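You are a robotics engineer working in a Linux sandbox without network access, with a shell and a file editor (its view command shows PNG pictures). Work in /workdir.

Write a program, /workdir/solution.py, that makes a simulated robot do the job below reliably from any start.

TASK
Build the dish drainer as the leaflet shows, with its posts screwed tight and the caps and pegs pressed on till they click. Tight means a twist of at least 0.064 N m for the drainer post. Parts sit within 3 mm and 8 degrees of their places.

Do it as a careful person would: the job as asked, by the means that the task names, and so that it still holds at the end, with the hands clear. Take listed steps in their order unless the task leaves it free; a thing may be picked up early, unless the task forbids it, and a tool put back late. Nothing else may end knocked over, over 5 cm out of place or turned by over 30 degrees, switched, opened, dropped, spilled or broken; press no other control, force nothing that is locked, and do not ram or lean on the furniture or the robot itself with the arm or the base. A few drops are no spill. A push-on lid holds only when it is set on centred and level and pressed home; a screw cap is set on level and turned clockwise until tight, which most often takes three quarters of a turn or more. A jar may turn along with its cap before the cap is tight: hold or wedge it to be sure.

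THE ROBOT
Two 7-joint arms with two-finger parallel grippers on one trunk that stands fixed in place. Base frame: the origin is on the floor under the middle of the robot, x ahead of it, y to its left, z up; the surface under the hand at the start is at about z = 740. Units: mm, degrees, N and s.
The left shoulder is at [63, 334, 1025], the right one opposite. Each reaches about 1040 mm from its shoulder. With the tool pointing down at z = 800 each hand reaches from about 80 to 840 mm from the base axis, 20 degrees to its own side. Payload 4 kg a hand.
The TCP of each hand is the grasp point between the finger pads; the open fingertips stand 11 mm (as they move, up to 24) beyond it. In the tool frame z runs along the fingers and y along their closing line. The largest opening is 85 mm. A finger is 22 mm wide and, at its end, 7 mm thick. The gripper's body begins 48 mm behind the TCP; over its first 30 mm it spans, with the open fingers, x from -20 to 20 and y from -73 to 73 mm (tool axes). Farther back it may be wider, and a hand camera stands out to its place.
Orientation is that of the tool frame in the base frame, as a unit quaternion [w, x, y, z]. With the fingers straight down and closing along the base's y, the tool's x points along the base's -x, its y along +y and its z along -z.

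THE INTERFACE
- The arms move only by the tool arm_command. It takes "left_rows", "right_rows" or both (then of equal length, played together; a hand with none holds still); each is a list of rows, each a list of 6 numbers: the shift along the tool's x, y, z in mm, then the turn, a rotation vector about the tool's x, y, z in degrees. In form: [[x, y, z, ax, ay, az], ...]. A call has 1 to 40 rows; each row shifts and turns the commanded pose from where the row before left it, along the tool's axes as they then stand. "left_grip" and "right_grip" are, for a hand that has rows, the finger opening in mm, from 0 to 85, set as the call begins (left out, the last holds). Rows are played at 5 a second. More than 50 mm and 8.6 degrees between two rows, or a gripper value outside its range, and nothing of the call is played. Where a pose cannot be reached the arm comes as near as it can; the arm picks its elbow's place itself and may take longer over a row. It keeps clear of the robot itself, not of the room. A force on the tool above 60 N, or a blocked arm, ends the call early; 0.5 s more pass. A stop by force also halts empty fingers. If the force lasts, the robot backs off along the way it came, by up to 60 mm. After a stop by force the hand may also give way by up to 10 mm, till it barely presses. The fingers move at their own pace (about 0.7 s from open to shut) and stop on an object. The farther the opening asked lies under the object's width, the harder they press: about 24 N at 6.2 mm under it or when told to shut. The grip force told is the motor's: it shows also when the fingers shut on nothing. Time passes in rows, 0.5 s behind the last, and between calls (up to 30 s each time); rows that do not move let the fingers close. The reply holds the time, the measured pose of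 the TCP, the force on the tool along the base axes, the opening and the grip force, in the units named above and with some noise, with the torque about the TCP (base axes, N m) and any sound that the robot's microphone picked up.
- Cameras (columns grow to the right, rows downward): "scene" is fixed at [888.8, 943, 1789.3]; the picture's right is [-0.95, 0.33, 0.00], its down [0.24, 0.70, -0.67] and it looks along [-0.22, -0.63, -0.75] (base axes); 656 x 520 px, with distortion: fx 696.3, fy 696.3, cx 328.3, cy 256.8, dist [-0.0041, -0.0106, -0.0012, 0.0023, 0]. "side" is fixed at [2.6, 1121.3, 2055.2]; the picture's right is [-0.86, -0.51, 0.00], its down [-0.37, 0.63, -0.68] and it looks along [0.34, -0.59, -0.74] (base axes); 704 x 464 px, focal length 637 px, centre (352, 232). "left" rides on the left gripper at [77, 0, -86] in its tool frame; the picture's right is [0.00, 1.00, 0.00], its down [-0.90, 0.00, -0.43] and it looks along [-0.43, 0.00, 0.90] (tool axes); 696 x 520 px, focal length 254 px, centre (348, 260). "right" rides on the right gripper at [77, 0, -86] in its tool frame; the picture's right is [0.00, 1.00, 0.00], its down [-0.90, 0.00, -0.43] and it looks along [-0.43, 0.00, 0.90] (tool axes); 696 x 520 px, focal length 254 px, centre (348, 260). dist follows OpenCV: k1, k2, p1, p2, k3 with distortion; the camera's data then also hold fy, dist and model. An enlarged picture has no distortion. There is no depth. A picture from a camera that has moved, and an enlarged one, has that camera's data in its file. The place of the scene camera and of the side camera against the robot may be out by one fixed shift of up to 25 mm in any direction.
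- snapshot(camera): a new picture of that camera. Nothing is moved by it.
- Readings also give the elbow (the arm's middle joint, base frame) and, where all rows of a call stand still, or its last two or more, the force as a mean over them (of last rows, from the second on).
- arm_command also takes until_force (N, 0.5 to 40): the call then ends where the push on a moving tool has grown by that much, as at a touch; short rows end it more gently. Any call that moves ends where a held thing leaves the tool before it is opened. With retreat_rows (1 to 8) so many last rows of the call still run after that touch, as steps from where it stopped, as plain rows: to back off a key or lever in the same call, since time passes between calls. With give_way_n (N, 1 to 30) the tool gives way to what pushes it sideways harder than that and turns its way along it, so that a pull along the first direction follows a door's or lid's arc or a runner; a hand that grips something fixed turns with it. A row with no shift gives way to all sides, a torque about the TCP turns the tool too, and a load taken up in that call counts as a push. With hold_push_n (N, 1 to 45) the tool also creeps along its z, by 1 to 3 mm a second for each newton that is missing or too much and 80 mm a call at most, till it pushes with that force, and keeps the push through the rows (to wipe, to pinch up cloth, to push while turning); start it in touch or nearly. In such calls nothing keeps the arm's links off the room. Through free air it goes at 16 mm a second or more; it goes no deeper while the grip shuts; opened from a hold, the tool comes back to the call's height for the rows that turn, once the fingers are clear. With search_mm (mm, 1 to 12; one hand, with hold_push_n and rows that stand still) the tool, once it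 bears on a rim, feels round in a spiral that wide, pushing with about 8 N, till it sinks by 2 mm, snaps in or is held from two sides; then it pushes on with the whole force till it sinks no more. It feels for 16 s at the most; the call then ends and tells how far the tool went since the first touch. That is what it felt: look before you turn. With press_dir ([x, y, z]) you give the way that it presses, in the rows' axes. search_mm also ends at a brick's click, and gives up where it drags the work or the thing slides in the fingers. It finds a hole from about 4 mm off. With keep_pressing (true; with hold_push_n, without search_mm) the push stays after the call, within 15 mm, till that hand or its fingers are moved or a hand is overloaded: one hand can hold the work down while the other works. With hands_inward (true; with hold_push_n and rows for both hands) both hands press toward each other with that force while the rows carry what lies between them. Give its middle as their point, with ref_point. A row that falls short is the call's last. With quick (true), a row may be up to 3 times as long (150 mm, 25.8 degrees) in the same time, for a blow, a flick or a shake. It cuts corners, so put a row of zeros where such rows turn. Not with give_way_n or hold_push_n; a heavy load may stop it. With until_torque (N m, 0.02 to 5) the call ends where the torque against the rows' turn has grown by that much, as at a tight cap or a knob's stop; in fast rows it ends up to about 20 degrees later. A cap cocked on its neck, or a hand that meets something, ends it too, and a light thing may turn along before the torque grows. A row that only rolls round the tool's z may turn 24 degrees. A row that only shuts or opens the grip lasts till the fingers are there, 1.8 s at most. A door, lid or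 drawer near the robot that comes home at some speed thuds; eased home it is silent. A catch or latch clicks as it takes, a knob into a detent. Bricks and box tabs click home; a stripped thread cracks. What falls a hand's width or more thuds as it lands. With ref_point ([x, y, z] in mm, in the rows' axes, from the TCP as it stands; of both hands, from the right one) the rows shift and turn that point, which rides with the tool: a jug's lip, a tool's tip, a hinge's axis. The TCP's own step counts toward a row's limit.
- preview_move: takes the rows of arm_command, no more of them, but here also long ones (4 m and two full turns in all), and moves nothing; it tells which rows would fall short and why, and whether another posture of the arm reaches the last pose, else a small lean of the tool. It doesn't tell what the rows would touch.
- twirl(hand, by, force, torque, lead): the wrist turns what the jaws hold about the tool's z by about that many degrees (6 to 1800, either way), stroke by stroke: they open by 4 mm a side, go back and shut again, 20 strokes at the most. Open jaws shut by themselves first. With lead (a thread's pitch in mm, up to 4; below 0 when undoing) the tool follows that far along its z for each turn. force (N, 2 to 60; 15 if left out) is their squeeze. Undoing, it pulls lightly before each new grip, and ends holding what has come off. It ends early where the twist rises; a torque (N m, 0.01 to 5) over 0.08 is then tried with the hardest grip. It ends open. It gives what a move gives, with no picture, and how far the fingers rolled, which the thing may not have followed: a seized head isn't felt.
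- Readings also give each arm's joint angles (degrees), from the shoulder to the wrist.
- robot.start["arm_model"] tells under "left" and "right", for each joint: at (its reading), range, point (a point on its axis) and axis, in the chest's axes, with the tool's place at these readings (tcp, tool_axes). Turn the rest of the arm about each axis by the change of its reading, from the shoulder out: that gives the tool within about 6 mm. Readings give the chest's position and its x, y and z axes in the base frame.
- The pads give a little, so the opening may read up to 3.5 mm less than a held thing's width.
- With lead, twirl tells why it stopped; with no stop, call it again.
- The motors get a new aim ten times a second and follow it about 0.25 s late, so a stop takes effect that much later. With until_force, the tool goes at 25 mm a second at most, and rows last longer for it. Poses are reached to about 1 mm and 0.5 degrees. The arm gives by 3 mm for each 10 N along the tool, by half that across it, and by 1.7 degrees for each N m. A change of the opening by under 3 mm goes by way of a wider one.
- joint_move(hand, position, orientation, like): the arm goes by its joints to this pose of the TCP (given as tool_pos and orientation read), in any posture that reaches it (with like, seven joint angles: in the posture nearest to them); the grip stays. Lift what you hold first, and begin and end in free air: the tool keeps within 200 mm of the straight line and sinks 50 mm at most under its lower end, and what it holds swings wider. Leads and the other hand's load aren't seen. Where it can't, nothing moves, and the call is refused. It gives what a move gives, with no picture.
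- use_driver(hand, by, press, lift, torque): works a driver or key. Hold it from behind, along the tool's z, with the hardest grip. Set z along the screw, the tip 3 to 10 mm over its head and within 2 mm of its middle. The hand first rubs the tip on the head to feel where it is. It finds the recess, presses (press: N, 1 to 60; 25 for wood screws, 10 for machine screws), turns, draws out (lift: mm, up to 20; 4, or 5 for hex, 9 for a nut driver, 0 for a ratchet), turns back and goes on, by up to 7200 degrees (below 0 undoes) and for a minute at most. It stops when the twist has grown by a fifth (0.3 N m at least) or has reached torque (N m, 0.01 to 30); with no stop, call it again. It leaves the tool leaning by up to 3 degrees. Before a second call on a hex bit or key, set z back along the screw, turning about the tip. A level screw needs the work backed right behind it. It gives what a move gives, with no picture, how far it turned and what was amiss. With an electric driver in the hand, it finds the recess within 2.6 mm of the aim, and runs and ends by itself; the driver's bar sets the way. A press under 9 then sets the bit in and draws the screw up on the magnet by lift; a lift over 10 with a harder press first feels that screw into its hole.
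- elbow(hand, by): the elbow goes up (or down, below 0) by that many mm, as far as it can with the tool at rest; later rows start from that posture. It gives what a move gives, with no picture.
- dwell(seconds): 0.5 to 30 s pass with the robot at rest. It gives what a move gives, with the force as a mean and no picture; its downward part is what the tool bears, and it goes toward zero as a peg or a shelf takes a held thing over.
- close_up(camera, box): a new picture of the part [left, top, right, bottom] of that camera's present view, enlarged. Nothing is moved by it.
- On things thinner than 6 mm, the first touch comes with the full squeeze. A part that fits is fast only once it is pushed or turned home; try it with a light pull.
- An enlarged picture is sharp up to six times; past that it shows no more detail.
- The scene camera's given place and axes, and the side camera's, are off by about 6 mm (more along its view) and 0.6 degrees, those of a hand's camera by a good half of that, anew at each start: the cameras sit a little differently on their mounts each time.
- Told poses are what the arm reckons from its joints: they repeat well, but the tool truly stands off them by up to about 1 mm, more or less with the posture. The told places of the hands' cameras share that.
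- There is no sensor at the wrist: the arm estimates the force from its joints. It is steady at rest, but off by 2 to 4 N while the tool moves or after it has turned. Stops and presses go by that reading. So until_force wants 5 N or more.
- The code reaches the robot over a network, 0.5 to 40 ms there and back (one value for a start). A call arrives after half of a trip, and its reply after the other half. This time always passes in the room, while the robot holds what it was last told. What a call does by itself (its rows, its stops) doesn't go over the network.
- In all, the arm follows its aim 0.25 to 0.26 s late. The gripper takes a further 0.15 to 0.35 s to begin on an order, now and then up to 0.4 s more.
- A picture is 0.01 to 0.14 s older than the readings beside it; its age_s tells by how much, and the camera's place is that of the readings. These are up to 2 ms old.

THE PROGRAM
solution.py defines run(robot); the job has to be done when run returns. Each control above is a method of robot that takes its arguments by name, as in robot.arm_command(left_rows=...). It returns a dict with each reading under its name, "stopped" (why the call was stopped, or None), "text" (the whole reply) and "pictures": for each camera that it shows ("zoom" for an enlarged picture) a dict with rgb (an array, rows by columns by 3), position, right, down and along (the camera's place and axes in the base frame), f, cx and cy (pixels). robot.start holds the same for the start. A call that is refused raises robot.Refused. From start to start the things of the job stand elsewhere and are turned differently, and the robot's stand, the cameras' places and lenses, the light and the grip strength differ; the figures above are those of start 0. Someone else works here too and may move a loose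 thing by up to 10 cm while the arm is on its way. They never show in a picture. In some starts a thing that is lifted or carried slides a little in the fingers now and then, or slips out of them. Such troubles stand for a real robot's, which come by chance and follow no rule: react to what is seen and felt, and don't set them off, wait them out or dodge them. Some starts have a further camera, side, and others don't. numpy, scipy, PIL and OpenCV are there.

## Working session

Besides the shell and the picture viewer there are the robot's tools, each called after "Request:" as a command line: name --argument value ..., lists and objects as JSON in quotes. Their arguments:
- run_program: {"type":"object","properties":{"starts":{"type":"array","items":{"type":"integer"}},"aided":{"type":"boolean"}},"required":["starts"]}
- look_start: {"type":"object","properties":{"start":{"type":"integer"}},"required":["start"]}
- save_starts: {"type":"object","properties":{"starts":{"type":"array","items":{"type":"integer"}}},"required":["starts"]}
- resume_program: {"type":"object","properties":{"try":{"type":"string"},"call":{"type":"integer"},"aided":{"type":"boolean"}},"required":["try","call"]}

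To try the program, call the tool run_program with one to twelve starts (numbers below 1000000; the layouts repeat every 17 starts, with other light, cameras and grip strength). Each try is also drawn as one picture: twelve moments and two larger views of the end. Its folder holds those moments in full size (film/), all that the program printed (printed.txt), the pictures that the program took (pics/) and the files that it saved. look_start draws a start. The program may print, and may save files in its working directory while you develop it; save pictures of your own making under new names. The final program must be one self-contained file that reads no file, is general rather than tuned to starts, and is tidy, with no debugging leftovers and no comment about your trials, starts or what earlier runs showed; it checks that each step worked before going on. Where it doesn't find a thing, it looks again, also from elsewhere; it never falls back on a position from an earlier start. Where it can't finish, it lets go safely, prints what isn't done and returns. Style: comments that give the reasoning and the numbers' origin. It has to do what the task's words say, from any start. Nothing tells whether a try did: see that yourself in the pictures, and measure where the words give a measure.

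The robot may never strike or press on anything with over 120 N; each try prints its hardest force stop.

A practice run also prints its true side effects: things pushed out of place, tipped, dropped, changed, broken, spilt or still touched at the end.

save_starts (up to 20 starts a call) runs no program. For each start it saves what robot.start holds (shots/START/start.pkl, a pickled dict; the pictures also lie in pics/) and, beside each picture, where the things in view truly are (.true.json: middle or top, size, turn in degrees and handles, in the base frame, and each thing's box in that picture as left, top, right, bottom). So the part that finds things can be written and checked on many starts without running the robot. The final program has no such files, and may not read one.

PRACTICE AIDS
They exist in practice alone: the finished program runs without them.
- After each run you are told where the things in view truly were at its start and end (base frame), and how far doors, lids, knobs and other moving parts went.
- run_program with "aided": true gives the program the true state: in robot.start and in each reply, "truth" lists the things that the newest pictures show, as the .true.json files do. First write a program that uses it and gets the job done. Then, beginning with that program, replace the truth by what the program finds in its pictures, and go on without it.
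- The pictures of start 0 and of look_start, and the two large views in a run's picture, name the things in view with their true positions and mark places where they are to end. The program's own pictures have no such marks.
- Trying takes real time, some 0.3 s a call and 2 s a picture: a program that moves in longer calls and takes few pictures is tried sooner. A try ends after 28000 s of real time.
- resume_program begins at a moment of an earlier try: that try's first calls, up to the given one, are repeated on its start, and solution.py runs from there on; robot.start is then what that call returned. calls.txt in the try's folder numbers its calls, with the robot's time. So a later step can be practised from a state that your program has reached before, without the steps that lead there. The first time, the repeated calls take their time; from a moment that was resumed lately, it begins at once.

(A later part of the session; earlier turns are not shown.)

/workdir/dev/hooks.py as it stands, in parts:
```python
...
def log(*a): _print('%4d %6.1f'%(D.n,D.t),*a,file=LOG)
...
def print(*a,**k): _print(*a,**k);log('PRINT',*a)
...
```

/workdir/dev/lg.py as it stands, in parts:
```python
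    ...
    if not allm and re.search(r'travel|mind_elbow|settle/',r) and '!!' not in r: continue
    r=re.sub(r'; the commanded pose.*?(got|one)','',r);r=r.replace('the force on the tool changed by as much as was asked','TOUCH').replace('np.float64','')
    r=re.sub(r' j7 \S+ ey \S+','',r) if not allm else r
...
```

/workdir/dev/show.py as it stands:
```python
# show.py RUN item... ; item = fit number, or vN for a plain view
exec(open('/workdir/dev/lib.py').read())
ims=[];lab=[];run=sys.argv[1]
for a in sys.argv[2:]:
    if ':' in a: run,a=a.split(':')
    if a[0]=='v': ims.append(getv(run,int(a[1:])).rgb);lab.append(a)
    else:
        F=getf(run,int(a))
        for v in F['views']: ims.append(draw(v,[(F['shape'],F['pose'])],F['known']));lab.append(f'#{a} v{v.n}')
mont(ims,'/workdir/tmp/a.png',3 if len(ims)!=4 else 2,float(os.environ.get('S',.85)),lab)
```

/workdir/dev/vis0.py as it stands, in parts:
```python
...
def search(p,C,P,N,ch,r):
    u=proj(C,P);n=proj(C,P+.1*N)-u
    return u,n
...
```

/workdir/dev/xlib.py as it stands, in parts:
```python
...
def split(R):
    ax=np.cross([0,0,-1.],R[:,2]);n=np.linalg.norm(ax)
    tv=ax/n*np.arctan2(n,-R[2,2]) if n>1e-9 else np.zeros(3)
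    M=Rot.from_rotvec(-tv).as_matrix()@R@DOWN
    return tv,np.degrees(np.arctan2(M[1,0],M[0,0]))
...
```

```bash
cd /workdir; cat tmp/o31.txt; echo; cat tmp/o23.txt; echo; cat tmp/o18.txt
```

```text
 92 147.0 PRINT Setback: the left hand stopped in row 1 (left hand): the held thing left the tool
 100 154.7 > examine True hoop c[480.4 110.1 757.2] lean 78 yaw 152 
 106 164.1 > examine True hoop c[455.8 151.2 788.7] lean 7 yaw -0 
 106 164.1 > plan ('left', (4.2), True, '[455.8 157.3 836.1] y180 t[-7. -0.]'
 140 201.3 > examine True hoop c[455.8 189.2 788.7] lean 0 yaw -0 
 140 201.3 > plan ('left', (3.9), True, '[455.8 189.2 836.5] y180 t[0. 0.]'
 149 213.6 DROP hoop at [487.8 1.5 894.2]
 151 216.9 PRINT Setback: injected drop.
 159 224.9 > examine True hoop c[478.2 -61.5 762.3] lean 79 yaw -5 
 165 233.9 > examine True hoop c[477.8 -61.5 762.7] lean 80 yaw -5 
 165 233.9 > plan ('right', (14.0), '[316. 30.7 742.9] [90. 0. 0.]', '[521.9 -72.6 786.5] y-95 t[-10. 1.]', '[45. 22. 52.] [69.3 6
 188 265.6 > examine True hoop c[314. -10.8 743.8] lean 90 yaw 1 
 188 265.6 > plan ('left', (25.7), True, '[269.7 -31.9 766.5] y91 t[45. 1.]'
 193 278.0 PRINT Setback: the hoop is not where it was.
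 202 286.5 > examine True hoop c[315.3 -11.5 743.4] lean 89 yaw 1 
 208 292.4 > examine True hoop c[455.8 231.5 788.7] lean 0 yaw 0 
 208 292.4 > plan ('left', (3.9), True, '[455.8 231.5 836.5] y-180 t[-0. 0.]'
 244 334.1 > examine True hoop c[456. 274. 788.7] lean 0 yaw 0 
 244 334.1 > plan ('left', (4.5), True, '[456. 274. 836.5] y-180 t[-0. 0.]'
 277 366.7 > examine True hoop c[480.5 108.4 756.7] lean 78 yaw 152 
 277 366.7 > plan ('left', (14.0), '[414.8 407.7 742.9] [52.4 90.7 90.7]', '[444.7 134.9 782.2] y-119 t[12. -4.]', '[45. 22. 52.] 
 297 395.4 > examine True hoop c[451.2 429.4 743.3] lean 90 yaw 121 
 297 395.4 > plan ('left', (25.7), True, '[491.7 401.3 765.5] y-149 t[-23. 38.]'
 336 440.7 > examine True hoop c[314.3 -11.4 741.3] lean 89 yaw 1 
 336 440.7 > plan ('left', (8.6), '[316. 30.7 742.9] [90. 0. 0.]', '[269.9 -22.8 764.6] y91 t[-1. 1.]', '[-45. 22. 52.] [69.3 -69.
 356 468.4 > examine True hoop c[315.4 -11.7 740.8] lean 88 yaw -1 
 356 468.4 PRINT Setback: the fingers can't get at the hoop.
 362 474.4 > examine True hoop c[315.4 -11.6 741. ] lean 87 yaw -1 
 368 479.3 > examine True hoop c[315.3 -11.7 740.7] lean 87 yaw -1 
 368 479.3 PRINT Setback: the fingers can't get at the hoop.
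 374 485.3 > examine True hoop c[315.3 -12. 740. ] lean 86 yaw -1 
 380 491.7 > examine True hoop c[315.6 -11.8 740.8] lean 87 yaw -1 
 380 491.7 PRINT Setback: the fingers can't get at the hoop.
 386 497.6 > examine True hoop c[315.5 -11.8 740.6] lean 87 yaw -1 
 392 502.5 > examine True hoop c[315.5 -12. 740.5] lean 86 yaw -1 
 392 502.5 PRINT Setback: the fingers can't get at the hoop.
 398 508.4 > examine True hoop c[315.4 -11.7 741.5] lean 88 yaw -1 
 404 513.5 > examine True hoop c[315.3 -11.9 741.2] lean 87 yaw -1 
 404 513.5 > plan ('left', (9.9), '[316. 30.7 742.9] [90. 0. 0.]', '[270.4 -30.2 764.8] y89 t[-3. 1.]', '[-45. 22. 61.] [69.3 -69.
 410 521.9 PRINT Setback: the hoop is not in the fingers.
 420 532.0 > examine True hoop c[317.2 -23. 740.2] lean 86 yaw -14 
 426 540.6 > examine True hoop c[317. -22.9 740.7] lean 87 yaw -14 
 426 540.6 PRINT Setback: the fingers can't get at the hoop.
 426 540.6 PRINT GAVE UP, going on

 156 228.7 DROP hoop at [405.8 297.6 867.1]
 158 231.0 PRINT Setback: injected drop.
 166 238.6 > examine True hoop c[404.4 297.5 788.7] lean 0 yaw 0 
 172 246.2 > examine True hoop c[404.8 339.1 788.7] lean 0 yaw -0 
 172 246.2 > plan ('left', (3.8), True, '[404.8 339.1 836.5] y180 t[0. 0.]'
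 205 280.0 > examine True hoop c[404.7 380.9 788.7] lean 0 yaw -0 
 205 280.0 > plan ('left', (4.4), True, '[404.7 380.9 836.5] y180 t[0. 0.]'
 238 312.1 > examine True hoop c[405. 423. 788.7] lean 0 yaw -0 
 238 312.1 > plan ('left', (4.8), True, '[405. 423. 836.5] y180 t[0. 0.]'
 270 343.7 > examine True hoop c[403.7 297.2 788.7] lean 0 yaw 0 
 270 343.7 > plan ('left', (3.4), True, '[403.7 297.2 836.5] y-180 t[-0. 0.]'
 278 354.7 DROP hoop at [405.4 297.4 894. ]
 280 357.3 PRINT Setback: injected drop.
 288 365.0 > examine True hoop c[447.9 229.3 749.7] lean 97 yaw -17 
 294 373.1 > examine True hoop c[449.1 228.7 752.9] lean 102 yaw -17 
 294 373.1 > plan ('right', (12.8), '[662. -438.7 742.9] [0. 127.3 127.3]', '[402.9 226.4 775.2] y-107 t[13. 0.]', '[-45. 22. 52.]
 317 410.6 > examine True hoop c[659.3 -398.3 743.7] lean 91 yaw -180 
 317 410.6 > plan ('left', (34.4), True, '[614.6 -374. 764.1] y91 t[-56. 0.]'
 357 461.6 > examine True post c[524.4 257. 812. ] lean 0 yaw 0 
 357 461.6 > plan ('left', (2.0), True, '[524.4 257. 859. ] y-135 t[-0. 0.]'
 421 575.6 > examine True post c[346.1 -117.7 819.8] lean 0 yaw -90 
 427 582.7 > examine True post c[524.9 311.2 812. ] lean 0 yaw -1 
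 427 582.7 > plan ('left', (2.0), True, '[524.9 311.2 859. ] y-151 t[-0. 0.]'
 434 591.9 DROP post at [525.1 311.6 890.6]
 436 594.3 PRINT Setback: injected drop.
 444 603.7 > examine True post c[592.3 317.4 751.9] lean 96 yaw 14 
 450 611.3 > examine True post c[524.6 366.7 812. ] lean 0 yaw 1 
 450 611.3 > plan ('left', (2.3), True, '[524.6 366.7 859. ] y-134 t[-0. 0.]'
 518 729.2 > examine True post c[525. 421.1 812. ] lean 0 yaw -0 
 518 729.2 > plan ('left', (2.1), True, '[525. 421.1 859. ] y-135 t[-0. 0.]'
 585 844.8 > examine True post c[591.9 317.6 752.1] lean 96 yaw 12 
 585 844.8 > plan ('right', (27.6), '[694. -325.4 747. ] [-90.7 52.4 90.7]', '[599.2 313.2 770.5] y-1 t[15. -38.]', '[19. 5.4 68.7
 594 860.3 PRINT Setback: the right hand stopped in row 3 (right hand): the held thing left the tool
 605 874.8 > examine True post c[592.9 324.1 752. ] lean 96 yaw 19 
 611 881.1 > examine True post c[592.6 324.2 751.9] lean 96 yaw 27 
 611 881.1 > plan ('left', (5.6), 'RESCUE', '[586.5 324.4 770.6] y178 t[0. 6.]'
 627 900.9 > examine True post c[593.1 324.2 751.7] lean 96 yaw 29 
 627 900.9 > plan ('left', (5.6), 'RESCUE', '[587. 324.5 770.4] y178 t[0. 6.]'
 644 922.0 > examine True post c[592.6 324.4 751.7] lean 96 yaw 25 
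 644 922.0 > plan ('left', (5.6), 'RESCUE', '[586.5 324.7 770.4] y178 t[0. 6.]'
 660 942.6 > examine True post c[592.7 324.1 751.7] lean 96 yaw 22 
 660 942.6 > plan ('left', (5.6), 'RESCUE', '[586.6 324.3 770.4] y178 t[0. 6.]'
 676 962.8 > examine True post c[592.9 324.1 751.7] lean 96 yaw 16 
 676 962.8 PRINT Setback: the post did not stay as it was set down.
 682 968.5 > examine True post c[593. 324.1 751.7] lean 96 yaw 12 
 688 975.4 > examine True post c[592.8 324.1 751.8] lean 96 yaw 8 
 688 975.4 > plan ('left', (5.6), 'RESCUE', '[586.8 324.3 770.5] y178 t[0. 6.]'
 704 995.5 > examine True post c[592.9 323.7 751.6] lean 96 yaw 1 
 704 995.5 > plan ('left', (5.6), 'RESCUE', '[586.7 323.9 770.3] y178 t[0. 6.]'
 720 1015.4 > examine True post c[593. 324.1 751.6] lean 96 yaw 10 
 720 1015.4 > plan ('left', (5.6), 'RESCUE', '[586.9 324.4 770.3] y177 t[0. 6.]'
 736 1036.0 > examine True post c[593.6 323.9 751.6] lean 96 yaw -0 
 736 1036.0 > plan ('left', (5.6), 'RESCUE', '[587.5 324.1 770.3] y177 t[0. 6.]'
 754 1058.5 > examine True post c[593.5 325.3 751.6] lean 96 yaw 7 
 754 1058.5 PRINT Setback: the post did not stay as it was set down.
 760 1064.0 > examine True post c[593.1 324.9 751.7] lean 96 yaw -1 
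 766 1069.5 > examine True post c[593.3 325.1 751.7] lean 96 yaw 4 
 766 1069.5 > plan ('left', (5.6), 'RESCUE', '[587.3 325.4 770.4] y177 t[0. 6.]'
 782 1090.1 > examine True post c[593. 324.4 751.7] lean 96 yaw -4 
 782 1090.1 > plan ('left', (5.6), 'RESCUE', '[586.9 324.8 770.4] y177 t[0. 6.]'
 798 1110.6 > examine True post c[593.2 324.2 751.8] lean 96 yaw 4 
 798 1110.6 > plan ('left', (5.6), 'RESCUE', '[587.1 324.5 770.5] y177 t[0. 6.]'
 814 1130.6 > examine True post c[593.1 323.4 751.7] lean 96 yaw 14 
 814 1130.6 > plan ('left', (5.6), 'RESCUE', '[587. 323.7 770.4] y177 t[0. 6.]'
 830 1151.4 > examine True post c[593.3 322.6 751.8] lean 96 yaw 13 
 830 1151.4 PRINT Setback: the post did not stay as it was set down.
 836 1156.9 > examine True post c[593.6 322.8 751.6] lean 96 yaw 6 
 842 1162.3 > examine True post c[593.5 322.7 751.7] lean 96 yaw -3 
 842 1162.3 > plan ('left', (5.6), 'RESCUE', '[587.4 323. 770.5] y177 t[0. 6.]'
 858 1181.8 > examine True post c[591.1 324.5 752.1] lean 96 yaw 4 
 858 1181.8 > plan ('left', (5.6), 'RESCUE', '[585.1 324.9 770.8] y176 t[0. 6.]'
 874 1201.9 > examine True post c[592. 324.2 751.9] lean 96 yaw 8 
 874 1201.9 > plan ('left', (5.6), 'RESCUE', '[586. 324.6 770.7] y176 t[0. 6.]'
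 891 1223.8 > examine True post c[598.2 326.8 751.1] lean 95 yaw 10 
 891 1223.8 > plan ('left', (5.9), 'RESCUE', '[596.6 327. 768.2] y175 t[-1. -15.]'
 908 1244.7 > examine True post c[600.8 327.5 751.3] lean 95 yaw 7 
 908 1244.7 PRINT Setback: the post did not stay as it was set down.
 914 1250.2 > examine True post c[604. 327.2 751.2] lean 95 yaw 8 
 920 1255.6 > examine True post c[603.9 327.2 751.3] lean 95 yaw 10 
 920 1255.6 > plan ('left', (3.2), 'RESCUE', '[586.2 328.8 765. ] y175 t[0. 5.]'
 937 1278.5 > examine True post c[604.7 327.5 751.2] lean 95 yaw 18 
 937 1278.5 > plan ('left', (3.2), 'RESCUE', '[586.9 329.1 764.9] y175 t[0. 5.]'
 953 1299.3 > examine True post c[604.5 327.7 751.2] lean 95 yaw 12 
 953 1299.3 > plan ('left', (3.2), 'RESCUE', '[586.7 329.2 764.9] y175 t[0. 5.]'
 969 1319.7 > examine True post c[604.7 326.9 751.3] lean 95 yaw 17 
 969 1319.7 > plan ('left', (3.2), 'RESCUE', '[587. 328.4 765. ] y175 t[0. 5.]'
 985 1340.6 > examine True post c[604.1 327.5 751.2] lean 95 yaw 9 
 985 1340.6 PRINT Setback: the post did not stay as it was set down.
 985 1340.6 PRINT GAVE UP, going on

 124 179.1 DROP hoop at [517.1 -85.2 884.3]
 126 181.5 PRINT Setback: injected drop.
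 134 189.1 > examine True hoop c[513.6 -86.1 787. ] lean 3 yaw 2 
 140 194.2 > examine True hoop c[513.3 -85.9 791.6] lean 4 yaw 2 
 149 199.4 > examine True hoop c[512. -85.6 802. ] lean 7 yaw -178 
 149 199.4 PRINT Setback: the hoop is not home in its seat.
 155 209.4 > examine True hoop c[512. -85.5 801.7] lean 7 yaw -178 
 161 214.4 > examine True hoop c[512.3 -85.8 801.8] lean 7 yaw -178 
 161 214.4 > plan ('left', (5.8), True, '[506.8 -87.8 849.3] y-178 t[2. -7.]'
 194 247.2 > examine True hoop c[528.9 184. 788.7] lean 0 yaw 1 
 194 247.2 > plan ('left', (3.8), True, '[528.9 184. 836.5] y-179 t[-0. 0.]'
 226 277.7 > examine True hoop c[528. 225.6 788.7] lean 0 yaw 1 
 226 277.7 > plan ('left', (4.0), True, '[528. 225.6 836.5] y-179 t[-0. 0.]'
 259 308.7 > examine True hoop c[527.6 268.1 788.7] lean 0 yaw 1 
 259 308.7 > plan ('left', (2.1), True, '[527.6 268.1 836.5] y-179 t[-0. 0.]'
 269 321.1 DROP hoop at [518.2 6.7 864.1]
 271 323.4 PRINT Setback: injected drop.
 279 331.0 > examine True hoop c[517.5 6.5 791.9] lean 0 yaw -0 
 285 335.8 > examine True hoop c[517.6 6.9 792. ] lean 0 yaw -0 
 294 341.1 > examine True post c[650.1 102.8 812. ] lean 0 yaw 1 
 294 341.1 > plan ('left', (4.5), True, '[647. 102.7 858.4] y-179 t[0. -20.]'
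 365 469.6 > examine True post c[649.4 157.8 812. ] lean 0 yaw -2 
 365 469.6 > plan ('right', (5.2), True, '[647.8 155.2 858.4] y-122 t[17. -11.]'
 377 486.6 DROP post at [613.8 -154. 916.7]
 379 489.1 PRINT Setback: injected drop.
 388 498.7 > examine True post c[683.6 -269.3 804.8] lean 47 yaw -102 
 394 506.4 > examine True post c[648.3 212.8 812. ] lean 0 yaw 2 
 394 506.4 > plan ('left', (7.7), True, '[645.3 212.7 858.4] y-178 t[1. -20.]'
 465 633.0 > examine True post c[647.7 267.9 812. ] lean 0 yaw 1 
 465 633.0 > plan ('left', (2.1), True, '[647.7 267.9 859. ] y151 t[0. 0.]'
 537 761.1 > examine True post c[700.9 -271.8 747.4] lean 91 yaw -66 
 537 761.1 PRINT Setback: the fingers can't get at the post.
 543 770.2 > examine True post c[700.8 -271.4 747.4] lean 90 yaw -51 
 549 776.5 > examine True post c[700.8 -271.3 747.6] lean 91 yaw -58 
 549 776.5 PRINT Setback: the fingers can't get at the post.
 555 784.7 > examine True post c[700.6 -271.7 747.4] lean 90 yaw -48 
 562 791.8 > examine True post c[700.6 -271.8 747.5] lean 91 yaw -53 
 562 791.8 PRINT Setback: the fingers can't get at the post.
 568 800.0 > examine True post c[701. -271.8 747.3] lean 90 yaw -36 
 574 805.0 > examine True post c[700.8 -271.9 747.2] lean 90 yaw -52 
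 574 805.0 PRINT Setback: the fingers can't get at the post.
 580 812.0 > examine True post c[700.9 -271.8 747.5] lean 91 yaw -68 
 586 818.4 > examine True post c[700.6 -270.7 747.8] lean 91 yaw -61 
 586 818.4 PRINT Setback: the fingers can't get at the post.
 592 825.1 > examine True post c[700.9 -272. 747.3] lean 90 yaw -37 
 598 831.5 > examine True post c[700.6 -271.7 747.6] lean 91 yaw -58 
 598 831.5 PRINT Setback: the fingers can't get at the post.
 598 831.5 PRINT GAVE UP, going on
```

```bash
cd /workdir; python3 - <<'E'
import re,glob
for f in sorted(glob.glob('runs/01[456]*/log.txt')):
    L=open(f).read().split('\n');takes=0;t0=None;shape='';out=[];k=0
    for i,l in enumerate(L):
        if '==== install' in l: shape=l.split('install')[1].split()[0]
        m=re.match(r'\s*(\d+)\s+([\d.]+) [lr] (\S+) .*?\[([-\d. ]+)\] y',l)
        if m and re.match(r'(set_fingers|fingers|grip|shut)\S*/take',m[3]): takes+=1;t0=float(m[2]);p0=m[4];w0=re.search(r' w (\S+ \S+)',l)[1]
        if m and 'held thing left' in l: out.append('   call %s take#%d %s %s dt %.1f from [%s] w %s to [%s] %s'%(m[1],takes,shape,m[3],float(m[2])-(t0 or 0),p0 if t0 else '',w0 if t0 else '',m[4],'thud' if 'thud' in l else ''))
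    print(f[5:16],'takes',takes);print('\n'.join(re.sub(' +',' ',o) for o in out))
E
```

```text
014_start17 takes 11

014_start20 takes 23
 call 213 take#5 hoop travel/move dt 6.0 from [406. 325.5 835.9] w 5.6 32.7 to [406.5 318.7 941.7] 
014_start24 takes 14

014_start33 takes 13

015_start21 takes 18

015_start23 takes 11
 call 402 take#8 post travel/move dt 5.1 from [525. 366.7 858.8] w 13.6 37.2 to [407.8 105.7 963.2] thud
015_start31 takes 5
 call 189 take#4 hoop travel/move dt 5.2 from [457.9 231.6 835.8] w 5.7 23.2 to [500.6 -76.4 939.1] 
015_start50 takes 0

016_start18 takes 23
 call 1154 take#13 cap travel/move dt 178.2 from [484.6 336.3 769.2] w 19.2 24.6 to [377.9 -73.7 868.3] 
 call 1792 take#16 peg settle/take dt 363.1 from [ 321.6 -470.7 796.7] w 12.3 24.8 to [ 314.4 -110.7 874.4] 
 call 1793 take#16 peg travel/move dt 364.2 from [ 321.6 -470.7 796.7] w 12.3 24.8 to [ 314.3 -112. 878.7] 
 call 1960 take#18 cup travel/move dt 3.4 from [ 569.6 -180.5 782.8] w 54.0 24.8 to [ 569.1 -180. 895.9] 
 call 2021 take#20 cup travel/move dt 3.6 from [655.6 19.7 782.7] w 54.0 24.7 to [655.9 20.8 894.2] 
016_start23 takes 56
 call 594 take#13 post travel/move dt 2.6 from [598.7 313.7 770.2] w 14.0 36.9 to [599.9 311. 824. ] 
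 call 849 take#26 post lower/set_aside dt 2.7 from [587.9 323.9 770. ] w 13.6 37.2 to [588. 324. 786.7] 
016_start31 takes 21
 call 92 take#1 hoop travel/move dt 3.7 from [457.4 106.1 835.8] w 5.7 22.7 to [456.9 105.5 941.1] 
 call 639 take#13 post travel/move dt 12.0 from [573.9 217.7 858.2] w 14.0 25.2 to [ 579.5 -223.2 963. ] thud
 call 1404 take#20 cap travel/move dt 5.2 from [604.3 256.9 777. ] w 18.5 25.1 to [488.2 -44.7 884.8] thud
016_start50 takes 22
 call 186 take#4 hoop travel/move dt 4.6 from [506.9 332.9 836. ] w 5.7 18.0 to [528.5 130.2 940.6] 
 call 577 take#13 post travel/move dt 8.8 from [625.7 317.7 859.1] w 14.0 19.4 to [504.3 60.8 964.7] thud
```

```bash
cd /workdir; grep -h "DROP cap\|DROP peg\|DROP cup\|DROP shelf" runs/016*/log.txt; for r in 50 31 23 18; do grep -B3 "does not reach" runs/016_start$r/log.txt | grep "!!" | sed -e 's/.*\] y/y/' -e 's/F \[.*j7/j7/' | cut -c1-260 | sed -e 's/out of reach, approached as far as the arm can//' | awk 'NR%5==1' | head -5; done; python3 - <<'E'
import collections,re
C=collections.defaultdict(collections.Counter)
for l in open('/workdir/tmp/mc1.txt'):
    w=l.split();C[w[1]][re.sub(r'\d','',w[-2])]+=1
for k in C: print(k,dict(C[k]))
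E
```

```text
 618  857.9 DROP shelf at [ 514.  -223.4  921.4]
 910 1382.3 DROP cap at [ 400.7 -216.3  898.8]
1915 2638.0 DROP cup at [ 560.9 -350.1  894.8]
1012 1367.6 DROP shelf at [434.5 -72.4 921. ]
1124 1568.4 DROP cap at [232.8 323.6 835.4]
1485 2019.7 DROP cap at [353.8 116.3 824.9]
1994 2681.0 DROP peg at [ 444.2 -423.3  888.4]
2108 2821.6 DROP cup at [ 348.7 -223.7  897. ]
1042 1430.8 DROP shelf at [ 558.5 -342.2  876.9]
1324 1892.6 DROP cap at [419.1 -36.7 863.8]
 779 1107.6 DROP shelf at [ 525.9 -178.8  915.4]
1137 1741.8 DROP cap at [431.9 131.3 862.6]
y-108 t[-0. -0.] j7 -136 ey 343 !! left hand : row 1
y-155 t[13. -0.] j7 -90 ey 345 !! left hand : row 1
y106 t[ 5. -0.] j7 -26 ey 347 !! left hand : row 1 (row 1: joint 1 at its end (1 is at the shoulder); short by 11.0 mm and 5.0 degrees)
y66 t[  4. -20.] j7 11 ey 346 !! left hand : row 1
y105 t[11.  4.] j7 -6 ey 349 !! left hand : row 1
y-150 t[12.  0.] j7 -32 ey -348 !! right hand : row 1
y-132 t[ 5. -3.] j7 -30 ey -348 !! right hand : row 1
y-134 t[-12.  11.] j7 -15 ey -348 !! right hand : row 1 (row 1: joint 1 at its end (1 is at the shoulder); short by 11.0 mm and 3.0 degrees)
y-108 t[-0. -1.] j7 -136 ey 344 !! left hand : row 1
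y-157 t[13.  0.] j7 -86 ey 343 !! left hand : row 1
y-108 t[-0. -0.] j7 -136 ey 345 !! left hand : row 1
y160 t[ 6. 15.] j7 -58 ey 349 !! left hand : row 1
y33 t[  5. -21.] j7 34 ey 344 !! left hand : row 1 (row 1: joint 1 at its end (1 is at the shoulder); short by 16.0 mm and 11.0 degrees)
y51 t[ 8. -7.] j7 16 ey 337 !! left hand : row 1
y-108 t[-0. -0.] j7 -135 ey 344 !! left hand : row 1
y-154 t[13. -0.] j7 -90 ey 345 !! left hand : row 1
y-97 t[-17.   1.] j7 -171 ey 349 !! left hand : row 1 (row 1: joint 1 at its end (1 is at the shoulder); short by 20.0 mm and 14.0 degrees)
y123 t[-25. -16.] j7 -26 ey 351 !! left hand : row 1 | stops so far: 2, the hardest at 71 N
y124 t[-25. -15.] j7 -25 ey 350 !! left hand : row 1 | stops so far: 2, the hardest at 71 N
peg {'FAIL': 8, 'direct': 55, 'NOPLACE': 4}
post {'direct': 71, 'NOPLACE': 4, 'LOOP': 1, 'FAIL': 2}
cap {'direct': 53, 'FAIL': 11, 'NOPLACE': 1}
cup {'direct': 53, 'NOPLACE': 2}
hoop {'direct': 46, 'NOPLACE': 16, 'LOOP': 6}
shelf {'direct': 57, 'LOOP': 2, 'NOPLACE': 8}
```

```bash
cd /workdir; sh() { awk -v a=$2 -v b=$3 '$1>=a && $1<=b' runs/016_start$1/log.txt | grep "PRINT\|DROP\|> plan\|> examine\|find \|heard\|passed its" | sed -e "s/np.float64//; s/; the commanded.*//; s/  */ /g; s/\[ /[/g; s/, '\[[^']*', [0-9]*).*//" | cut -c1-150; echo; }; sh 50 1123 1200; sh 23 1012 1200; sh 23 1480 1530; sh 23 1990 2030; sh 23 2105 2140
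```

```text
1123 1718.5 find shelf True [1117, 1123] 4s a0.46 n317 c[537.7 -125.5 778.2] lean 2
1123 1718.5 > examine False shelf c[541.1 -135.6 765.2] lean 1 yaw 91 
1123 1718.5 PRINT Setback: no shelf was found.
1123 1718.5 PRINT GAVE UP, going on
1129 1727.8 > examine True cap c[460.7 155.1 750. ] lean 88 yaw -103 
1129 1727.8 > plan ('right', (12.6), '[337.1 56. 749.8] [0. 90. 0.]', '[460.6 153.5 766.9] y-93 t[-2. 0.]'
1137 1741.8 DROP cap at [431.9 131.3 862.6]
1138 1743.4 r travel/move 3 {'right_grip': 26.0} [405. 105.6 879.1] y-48 t[-1. -0.] F [0.5, 1.3, 0.5] w 25.5 0.1 j7 85 ey -98 !! heard: thud, thud, th
1139 1744.5 PRINT Setback: injected drop.
1147 1752.2 > examine False cap c[403.7 106.8 749.9] lean 89 yaw -94 
1156 1759.9 find cap True [1150, 1153, 1156] 1s a0.66 n31 c[337.7 224.2 748.9] lean 84
1162 1767.4 > examine False cap c[337.7 224.2 748.9] lean 84 yaw -18 
1189 1798.4 find cap True [1167, 1170, 1177, 1181] 1s 

1012 1367.6 DROP shelf at [434.5 -72.4 921. ]
1014 1370.5 PRINT Setback: injected drop.
1022 1378.3 find shelf True [1019, 1022] 4s 
1022 1378.3 > examine False shelf c[436.4 -71.8 751.1] lean 0 yaw 88 
1033 1392.3 find shelf True [1025, 1028, 1033] 11s 
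1059 1434.6 find shelf True [1037, 1042, 1047, 1051] 21s 
1087 1486.5 find shelf True [1066, 1069, 1072, 1075] 35s a0.64 n377 c[460.8 -71.4 880.4] lean 0
1097 1528.9 find shelf True [1090, 1097] 7s a0.98 n606 c[435.4 -71.2 880.2] lean 0
1097 1528.9 > examine True shelf c[435.4 -71.2 880.2] lean 0 yaw 89 
1103 1540.5 > examine True shelf c[435.5 -71.1 880.6] lean 0 yaw 89 
1113 1549.7 > examine True cap c[231.8 323.4 751.5] lean 4 yaw -1 
1113 1549.7 > plan ('left', (5.2), True, '[239.8 323. 769.6] y170 t[1. 23.]'
1124 1568.4 DROP cap at [232.8 323.6 835.4]
1125 1569.7 l travel/move 1 {'left_grip': 26.0} [239.2 323.9 882.4] y170 t[1. 23.] F [1.9, -0.9, 0.1] w 26.2 0.2 j7 -14 ey 430 !! heard: thud
1126 1571.0 l set_fingers/travel 1 {'left_grip': 0.0} [239.2 323.9 882.4] y170 t[1. 23.] F [1.9, -0.8, -0.2] w 0.0 26.1 j7 -14 ey 430 !! heard: thud
1126 1571.0 PRINT Setback: injected drop.
1138 1585.8 find cap True [1134, 1138] 0s 
1138 1585.8 > examine False cap c[232.2 324.2 751.5] lean 4 yaw -1 
1147 1596.1 find cap True [1141, 1144, 1147] 1s 
1170 1623.9 find cap True [1150, 1153, 1158, 1162] 2s 
1180 1636.2 PRINT Setback: the left hand does not reach its goal.
1187 1644.5 > examine True cap c[578.8 422. 750.9] lean 0 yaw -2 
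1187 1644.5 > plan ('left', (5.6), True, '[585. 425.3 769.4] y-152 t[-9. 18.]'

1485 2019.7 DROP cap at [353.8 116.3 824.9]
1486 2021.0 r travel/move 1 {'right_grip': 26.0} [356.2 115.9 883.3] y167 t[0. 0.] F [-1.1, 1.6, 0.6] w 26.2 0.0 j7 -42 ey -30 !! heard: thud
1487 2022.3 PRINT Setback: injected drop.
1495 2030.6 find cap True [1492, 1495] 1s a0.62 n58 c[375.6 98.1 767. ] lean 37
1495 2030.6 > examine True cap c[375.6 98.1 767. ] lean 37 yaw 4 
1501 2037.6 find cap True [1498, 1501] 1s a0.59 n46 c[375.4 99.9 766.7] lean 112
1501 2037.6 > examine True cap c[376. 97.6 766.8] lean 41 yaw 7 
1501 2037.6 > plan ('left', (14.2), 'RESCUE', '[362.7 95.4 785.1] y-39 t[14. -27.]'
1527 2079.8 > examine True cap c[259.5 130.9 755.3] lean 0 yaw 15 
1527 2079.8 > plan ('left', (2.2), True, '[261.8 128.6 772.8] y135 t[7. 7.]'

1994 2681.0 DROP peg at [444.2 -423.3 888.4]
1995 2682.4 r travel/move 4 {'right_grip': 19.0} [412. -271. 909.4] y-152 t[-0. -0.] F [0.7, -1.2, -1.7] w 18.9 0.0 j7 32 ey -260 !! heard: thud
1996 2683.6 PRINT Setback: injected drop.
2004 2691.5 find peg True [2001, 2004] 2s a0.41 n35 c[360.8 -243.3 764. ] lean 97
2004 2691.5 > examine False peg c[411.9 -271.6 783.4] lean 0 yaw 28 
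2013 2704.2 find peg True [2007, 2010, 2013] 3s a0.91 n90 c[433.3 -371.8 784.5] lean 0 | a0.45 n47 c[499.3 -143.7 750.2] lean 82 | a0.46 n29 c[515.8 -
2019 2712.2 > examine True peg c[433.5 -371.2 783.4] lean 0 yaw -4 
2025 2717.4 > examine True peg c[433.1 -371.8 783.4] lean 0 yaw -4 
2025 2717.4 > plan ('right', (1.6), True, '[433.1 -371.8 805. ] y-154 t[-0. 0.]'

2108 2821.6 DROP cup at [348.7 -223.7 897. ]
2109 2822.9 r travel/move 4 {'right_grip': 61.0} [404.6 -131. 997.4] y-176 t[-1. 20.] F [-0.1, 1.1, -0.8] w 61.2 0.1 j7 9 ey -102 !! heard: thud
2110 2824.4 PRINT Setback: injected drop.
2118 2833.0 find cup True [2115, 2118] 2s 
2118 2833.0 > examine False cup c[400.6 -130.9 783.2] lean 1 yaw -26 
2127 2843.4 find cup True [2121, 2124, 2127] 2s a0.56 n133 c[377.6 -118.6 783.4] lean 90
2133 2851.0 find cup True [2130, 2133] 2s a0.61 n144 c[376.5 -117.5 783.5] lean 91
2133 2851.0 > examine True cup c[377.1 -118. 784.2] lean 92 yaw -173 
2139 2858.0 find cup True [2136, 2139] 2s a0.69 n164 c[377.7 -117.6 783.2] lean 91
2139 2858.0 > examine True cup c[377.8 -118.1 783.7] lean 92 yaw -179 
2139 2858.0 PRINT Setback: the fingers can't get at the cup.
```

```bash
cd /workdir; sh() { awk -v a=$2 -v b=$3 '$1>=a && $1<=b' runs/016_start$1/log.txt | grep "PRINT\|DROP\|> plan\|> examine\|find \|heard\|passed its" | sed -e "s/np.float64//; s/; the commanded.*//; s/  */ /g; s/\[ /[/g; s/, '\[[^']*', [0-9]*).*//" | cut -c1-150; echo; }; sh 18 600 700; sh 18 900 960;  sh 31 430 720;  sh 31 1040 1080; sh 31 1320 1420
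```

```text
 604 839.9 > examine True post c[700.9 -271.7 747.6] lean 91 yaw -72 
 610 846.8 > examine True shelf c[490.6 -389. 767.4] lean 0 yaw 91 
 610 846.8 > plan ('right', (2.1), True, '[492.3 -451.5 786.9] y-179 t[-0. 0.]'
 618 857.9 DROP shelf at [514. -223.4 921.4]
 620 860.4 PRINT Setback: injected drop.
 628 868.2 find shelf True [625, 628] 4s a0.91 n642 c[515.2 -225.4 897.5] lean 0
 628 868.2 > examine True shelf c[515.2 -225.4 897.5] lean 0 yaw 90 
 635 879.5 find shelf True [632, 635] 6s a0.44 n225 c[546.7 -214.9 794. ] lean 20
 635 879.5 > examine False shelf c[515.2 -225.4 897.5] lean 0 yaw 90 
 644 893.2 find shelf True [638, 641, 644] 12s a0.43 n195 c[491.4 -209.5 889.9] lean 24
 651 911.9 find shelf True [648, 651] 5s 
 651 911.9 > examine False shelf c[491.4 -209.5 889.9] lean 24 yaw 105 
 676 946.9 find shelf True [655, 658, 663, 668] 14s 

 900 1368.9 > examine True cap c[372.7 -161.8 750.9] lean 0 yaw 0 
 900 1368.9 > plan ('right', (3.0), True, '[366.6 -158.3 769.4] y-30 t[-10. -17.]'
 910 1382.3 DROP cap at [400.7 -216.3 898.8]
 912 1385.0 PRINT Setback: injected drop.
 921 1394.9 find cap True [917, 921] 0s 
 921 1394.9 > examine False cap c[427.2 -271.2 750.9] lean 0 yaw -60 
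 930 1404.0 find cap True [924, 927, 930] 1s 
 955 1432.8 find cap True [934, 937, 942, 947] 2s 

 432 550.1 find hoop True [429, 432] 3s a0.72 n266 c[317.1 -23. 740.8] lean 86
 432 550.1 > examine True hoop c[317.2 -23. 740.7] lean 86 yaw -14 
 440 564.0 PRINT Setback: the right hand does not reach its goal.
 449 576.8 > examine True post c[575.6 106.8 812. ] lean 0 yaw 2 
 449 576.8 > plan ('left', (2.3), True, '[574.4 107.8 858.8] y137 t[-7. -7.]'
 518 705.1 > examine True post c[576.2 161.6 812. ] lean 0 yaw -0 
 518 705.1 > plan ('right', (3.6), True, '[575.4 160.3 858.8] y-120 t[9. -5.]'
 527 715.1 PRINT Setback: the right hand does not reach its goal.
 533 720.0 > examine True post c[576. 161.6 812. ] lean 0 yaw -0 
 539 724.9 > examine True post c[576. 216.9 812. ] lean 0 yaw -0 
 539 724.9 > plan ('right', (4.5), True, '[574.5 214.2 858.4] y-120 t[17. -10.]'
 547 732.9 PRINT Setback: the right hand does not reach its goal.
 553 738.0 > examine True post c[576.1 216.8 812. ] lean 0 yaw -1 
 559 743.0 > examine True post c[576.1 271.6 812. ] lean 0 yaw -1 
 559 743.0 > plan ('left', (5.3), True, '[573.1 272.5 858.4] y164 t[-6. -19.]'
 571 761.8 DROP post at [578.8 -68.7 916.3]
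 573 764.2 PRINT Setback: injected drop.
 581 772.4 find post True [578, 581] 3s a0.51 n83 c[541.8 -269.2 770. ] lean 71
 581 772.4 > examine True post c[558.7 -270.8 764.4] lean 109 yaw -11 
 590 786.7 find post True [587, 590] 2s a0.49 n86 c[510.4 -270.5 754.1] lean 90
 590 786.7 > examine False post c[558.7 -270.8 764.4] lean 109 yaw -11 
 602 801.0 PRINT Setback: the right hand does not reach its goal.
 608 806.0 > examine True post c[575.9 161.6 812. ] lean 0 yaw -0 
 608 806.0 > plan ('right', (3.6), True, '[574.5 160.9 858.8] y-150 t[5. -9.]'
 616 815.1 PRINT Setback: the right hand does not reach its goal.
 622 820.1 > examine True post c[575.8 161.6 812. ] lean 0 yaw -0 
 628 826.4 > examine True post c[576. 216.5 812. ] lean 0 yaw -0 
 628 826.4 > plan ('left', (5.1), True, '[573.1 217.3 858.4] y165 t[-5. -19.]'
 639 846.0 l travel/move 14 [579.5 -223.2 963. ] y136 t[-13. -14.] F [-3.3, -0.9, -1.2] w 0.0 18.6 j7 14 ey 11 !! heard: thud | stopped in row 14 (lef
 639 846.0 PRINT Setback: the left hand stopped in row 14 (left hand): the held thing left the tool
 639 846.0 PRINT GAVE UP, going on
 647 854.0 find post True [644, 647] 2s a0.48 n51 c[563. -263.5 804.6] lean 35
 647 854.0 > examine False post c[581.3 -225. 804.1] lean 1 yaw -29 
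 660 873.0 find post True [653, 656, 660] 5s a0.81 n130 c[578.1 -69.7 815. ] lean 0 | a0.82 n120 c[437.8 -195.7 758.7] lean 90 | a0.81 n118 c[442.3 -2
 666 883.5 > examine True post c[578.9 -69. 812. ] lean 0 yaw -1 
 672 888.4 > examine True post c[578.6 -69.1 815. ] lean 0 yaw 1 
 672 888.4 > plan ('left', (1.1), True, '[578.6 -69.1 861.9] y121 t[0. 0.]'

1042 1430.8 DROP shelf at [558.5 -342.2 876.9]
1044 1433.2 PRINT Setback: injected drop.
1053 1442.8 find shelf True [1049, 1053] 7s a0.98 n783 c[541.2 -309.2 771.3] lean 5
1053 1442.8 > examine True shelf c[541.2 -309.2 771.3] lean 5 yaw 61 
1059 1456.3 > examine True shelf c[541.2 -309.2 772.2] lean 6 yaw 60 
1059 1456.3 > plan ('right', (1.3), True, '[510.3 -365.2 785.8] y151 t[6. -1.]'

1324 1892.6 DROP cap at [419.1 -36.7 863.8]
1325 1893.9 r travel/move 4 {'right_grip': 26.0} [413.5 -148.9 932.1] y-92 t[-9. 0.] F [1.1, -3.3, -1.3] w 26.0 0.0 j7 98 ey -44 !! heard: thud
1326 1895.1 PRINT Setback: injected drop.
1334 1905.2 r travel/move 1 {'right_grip': 85.0} [394. -138.3 885.3] y-36 t[-7. -17.] F [-3.4, -3.2, 4.8] w 86.1 0.1 j7 102 ey -182 !! stops so far: 1
1334 1905.2 PRINT Setback: the right hand stopped in row 1 (right hand): the force on the tool passed its limit at 76 N (the readings are from after t
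1340 1910.0 find cap True [1337, 1340] 0s 
1340 1910.0 > examine False cap c[412.6 -151.8 751.1] lean 1 yaw -32 
1351 1920.1 find cap True [1345, 1348, 1351] 1s a0.85 n65 c[400.5 -35.5 761.4] lean 91
1357 1926.6 > examine True cap c[400.5 -35.4 761.5] lean 90 yaw 163 
1357 1926.6 PRINT Setback: the fingers can't get at the cap.
1363 1934.5 > examine True cap c[400.5 -35.4 761.2] lean 91 yaw -38 
1369 1940.1 > examine True cap c[400.2 -36.1 761.4] lean 90 yaw -19 
1369 1940.1 PRINT Setback: the fingers can't get at the cap.
1375 1948.1 > examine True cap c[400.2 -36.2 761.4] lean 90 yaw -9 
1383 1958.3 find cap True [1378, 1383] 1s a0.59 n45 c[640.1 210.3 748.2] lean 111
1383 1958.3 > examine True cap c[640.1 210.3 748.2] lean 111 yaw -147 
1383 1958.3 PRINT Setback: the fingers can't get at the cap.
1389 1967.3 > examine True cap c[639.9 210.7 749.8] lean 91 yaw -154 
1395 1972.7 find cap True [1392, 1395] 1s a0.97 n62 c[605.8 254.5 757.4] lean 2
1395 1972.7 > examine True cap c[605.8 254.5 758.9] lean 0 yaw -2 
1395 1972.7 > plan ('left', (3.1), True, '[603.5 256.9 776.5] y133 t[-7. -7.]'
1404 1986.5 l travel/move 15 [488.2 -44.7 884.8] y98 t[-9. -1.] F [-3.5, -2.4, 0.3] w 0.0 19.0 j7 58 ey 140 !! heard: thud | stops so far: 1, the hard
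1404 1986.5 PRINT Setback: the left hand stopped in row 10 (left hand): the held thing left the tool
1404 1986.5 PRINT GAVE UP, going on
1412 1994.7 find cap True [1409, 1412] 0s 
1412 1994.7 > examine False cap c[488.5 -47.2 751. ] lean 1 yaw -37 
```

```bash
cd /workdir; grep -h "fit#.* take hoop" runs/016_start31/log.txt | awk '$1==193' | cut -c1-150; S=.62 python3 dev/show.py 016_start18 v534 v537 016_start50:v787 v790 016_start31:v193 v353 v356 v578 v581 016_start23:v608 v2136 v2139
```

```text
 193  278.0   fit#49 take hoop [193] a0.84 n192 c [311.  -15.2 743.6] lean 90.1 d [-3.1 -4.5 -0.2] [ 0.5 -0.4  0.6]
```

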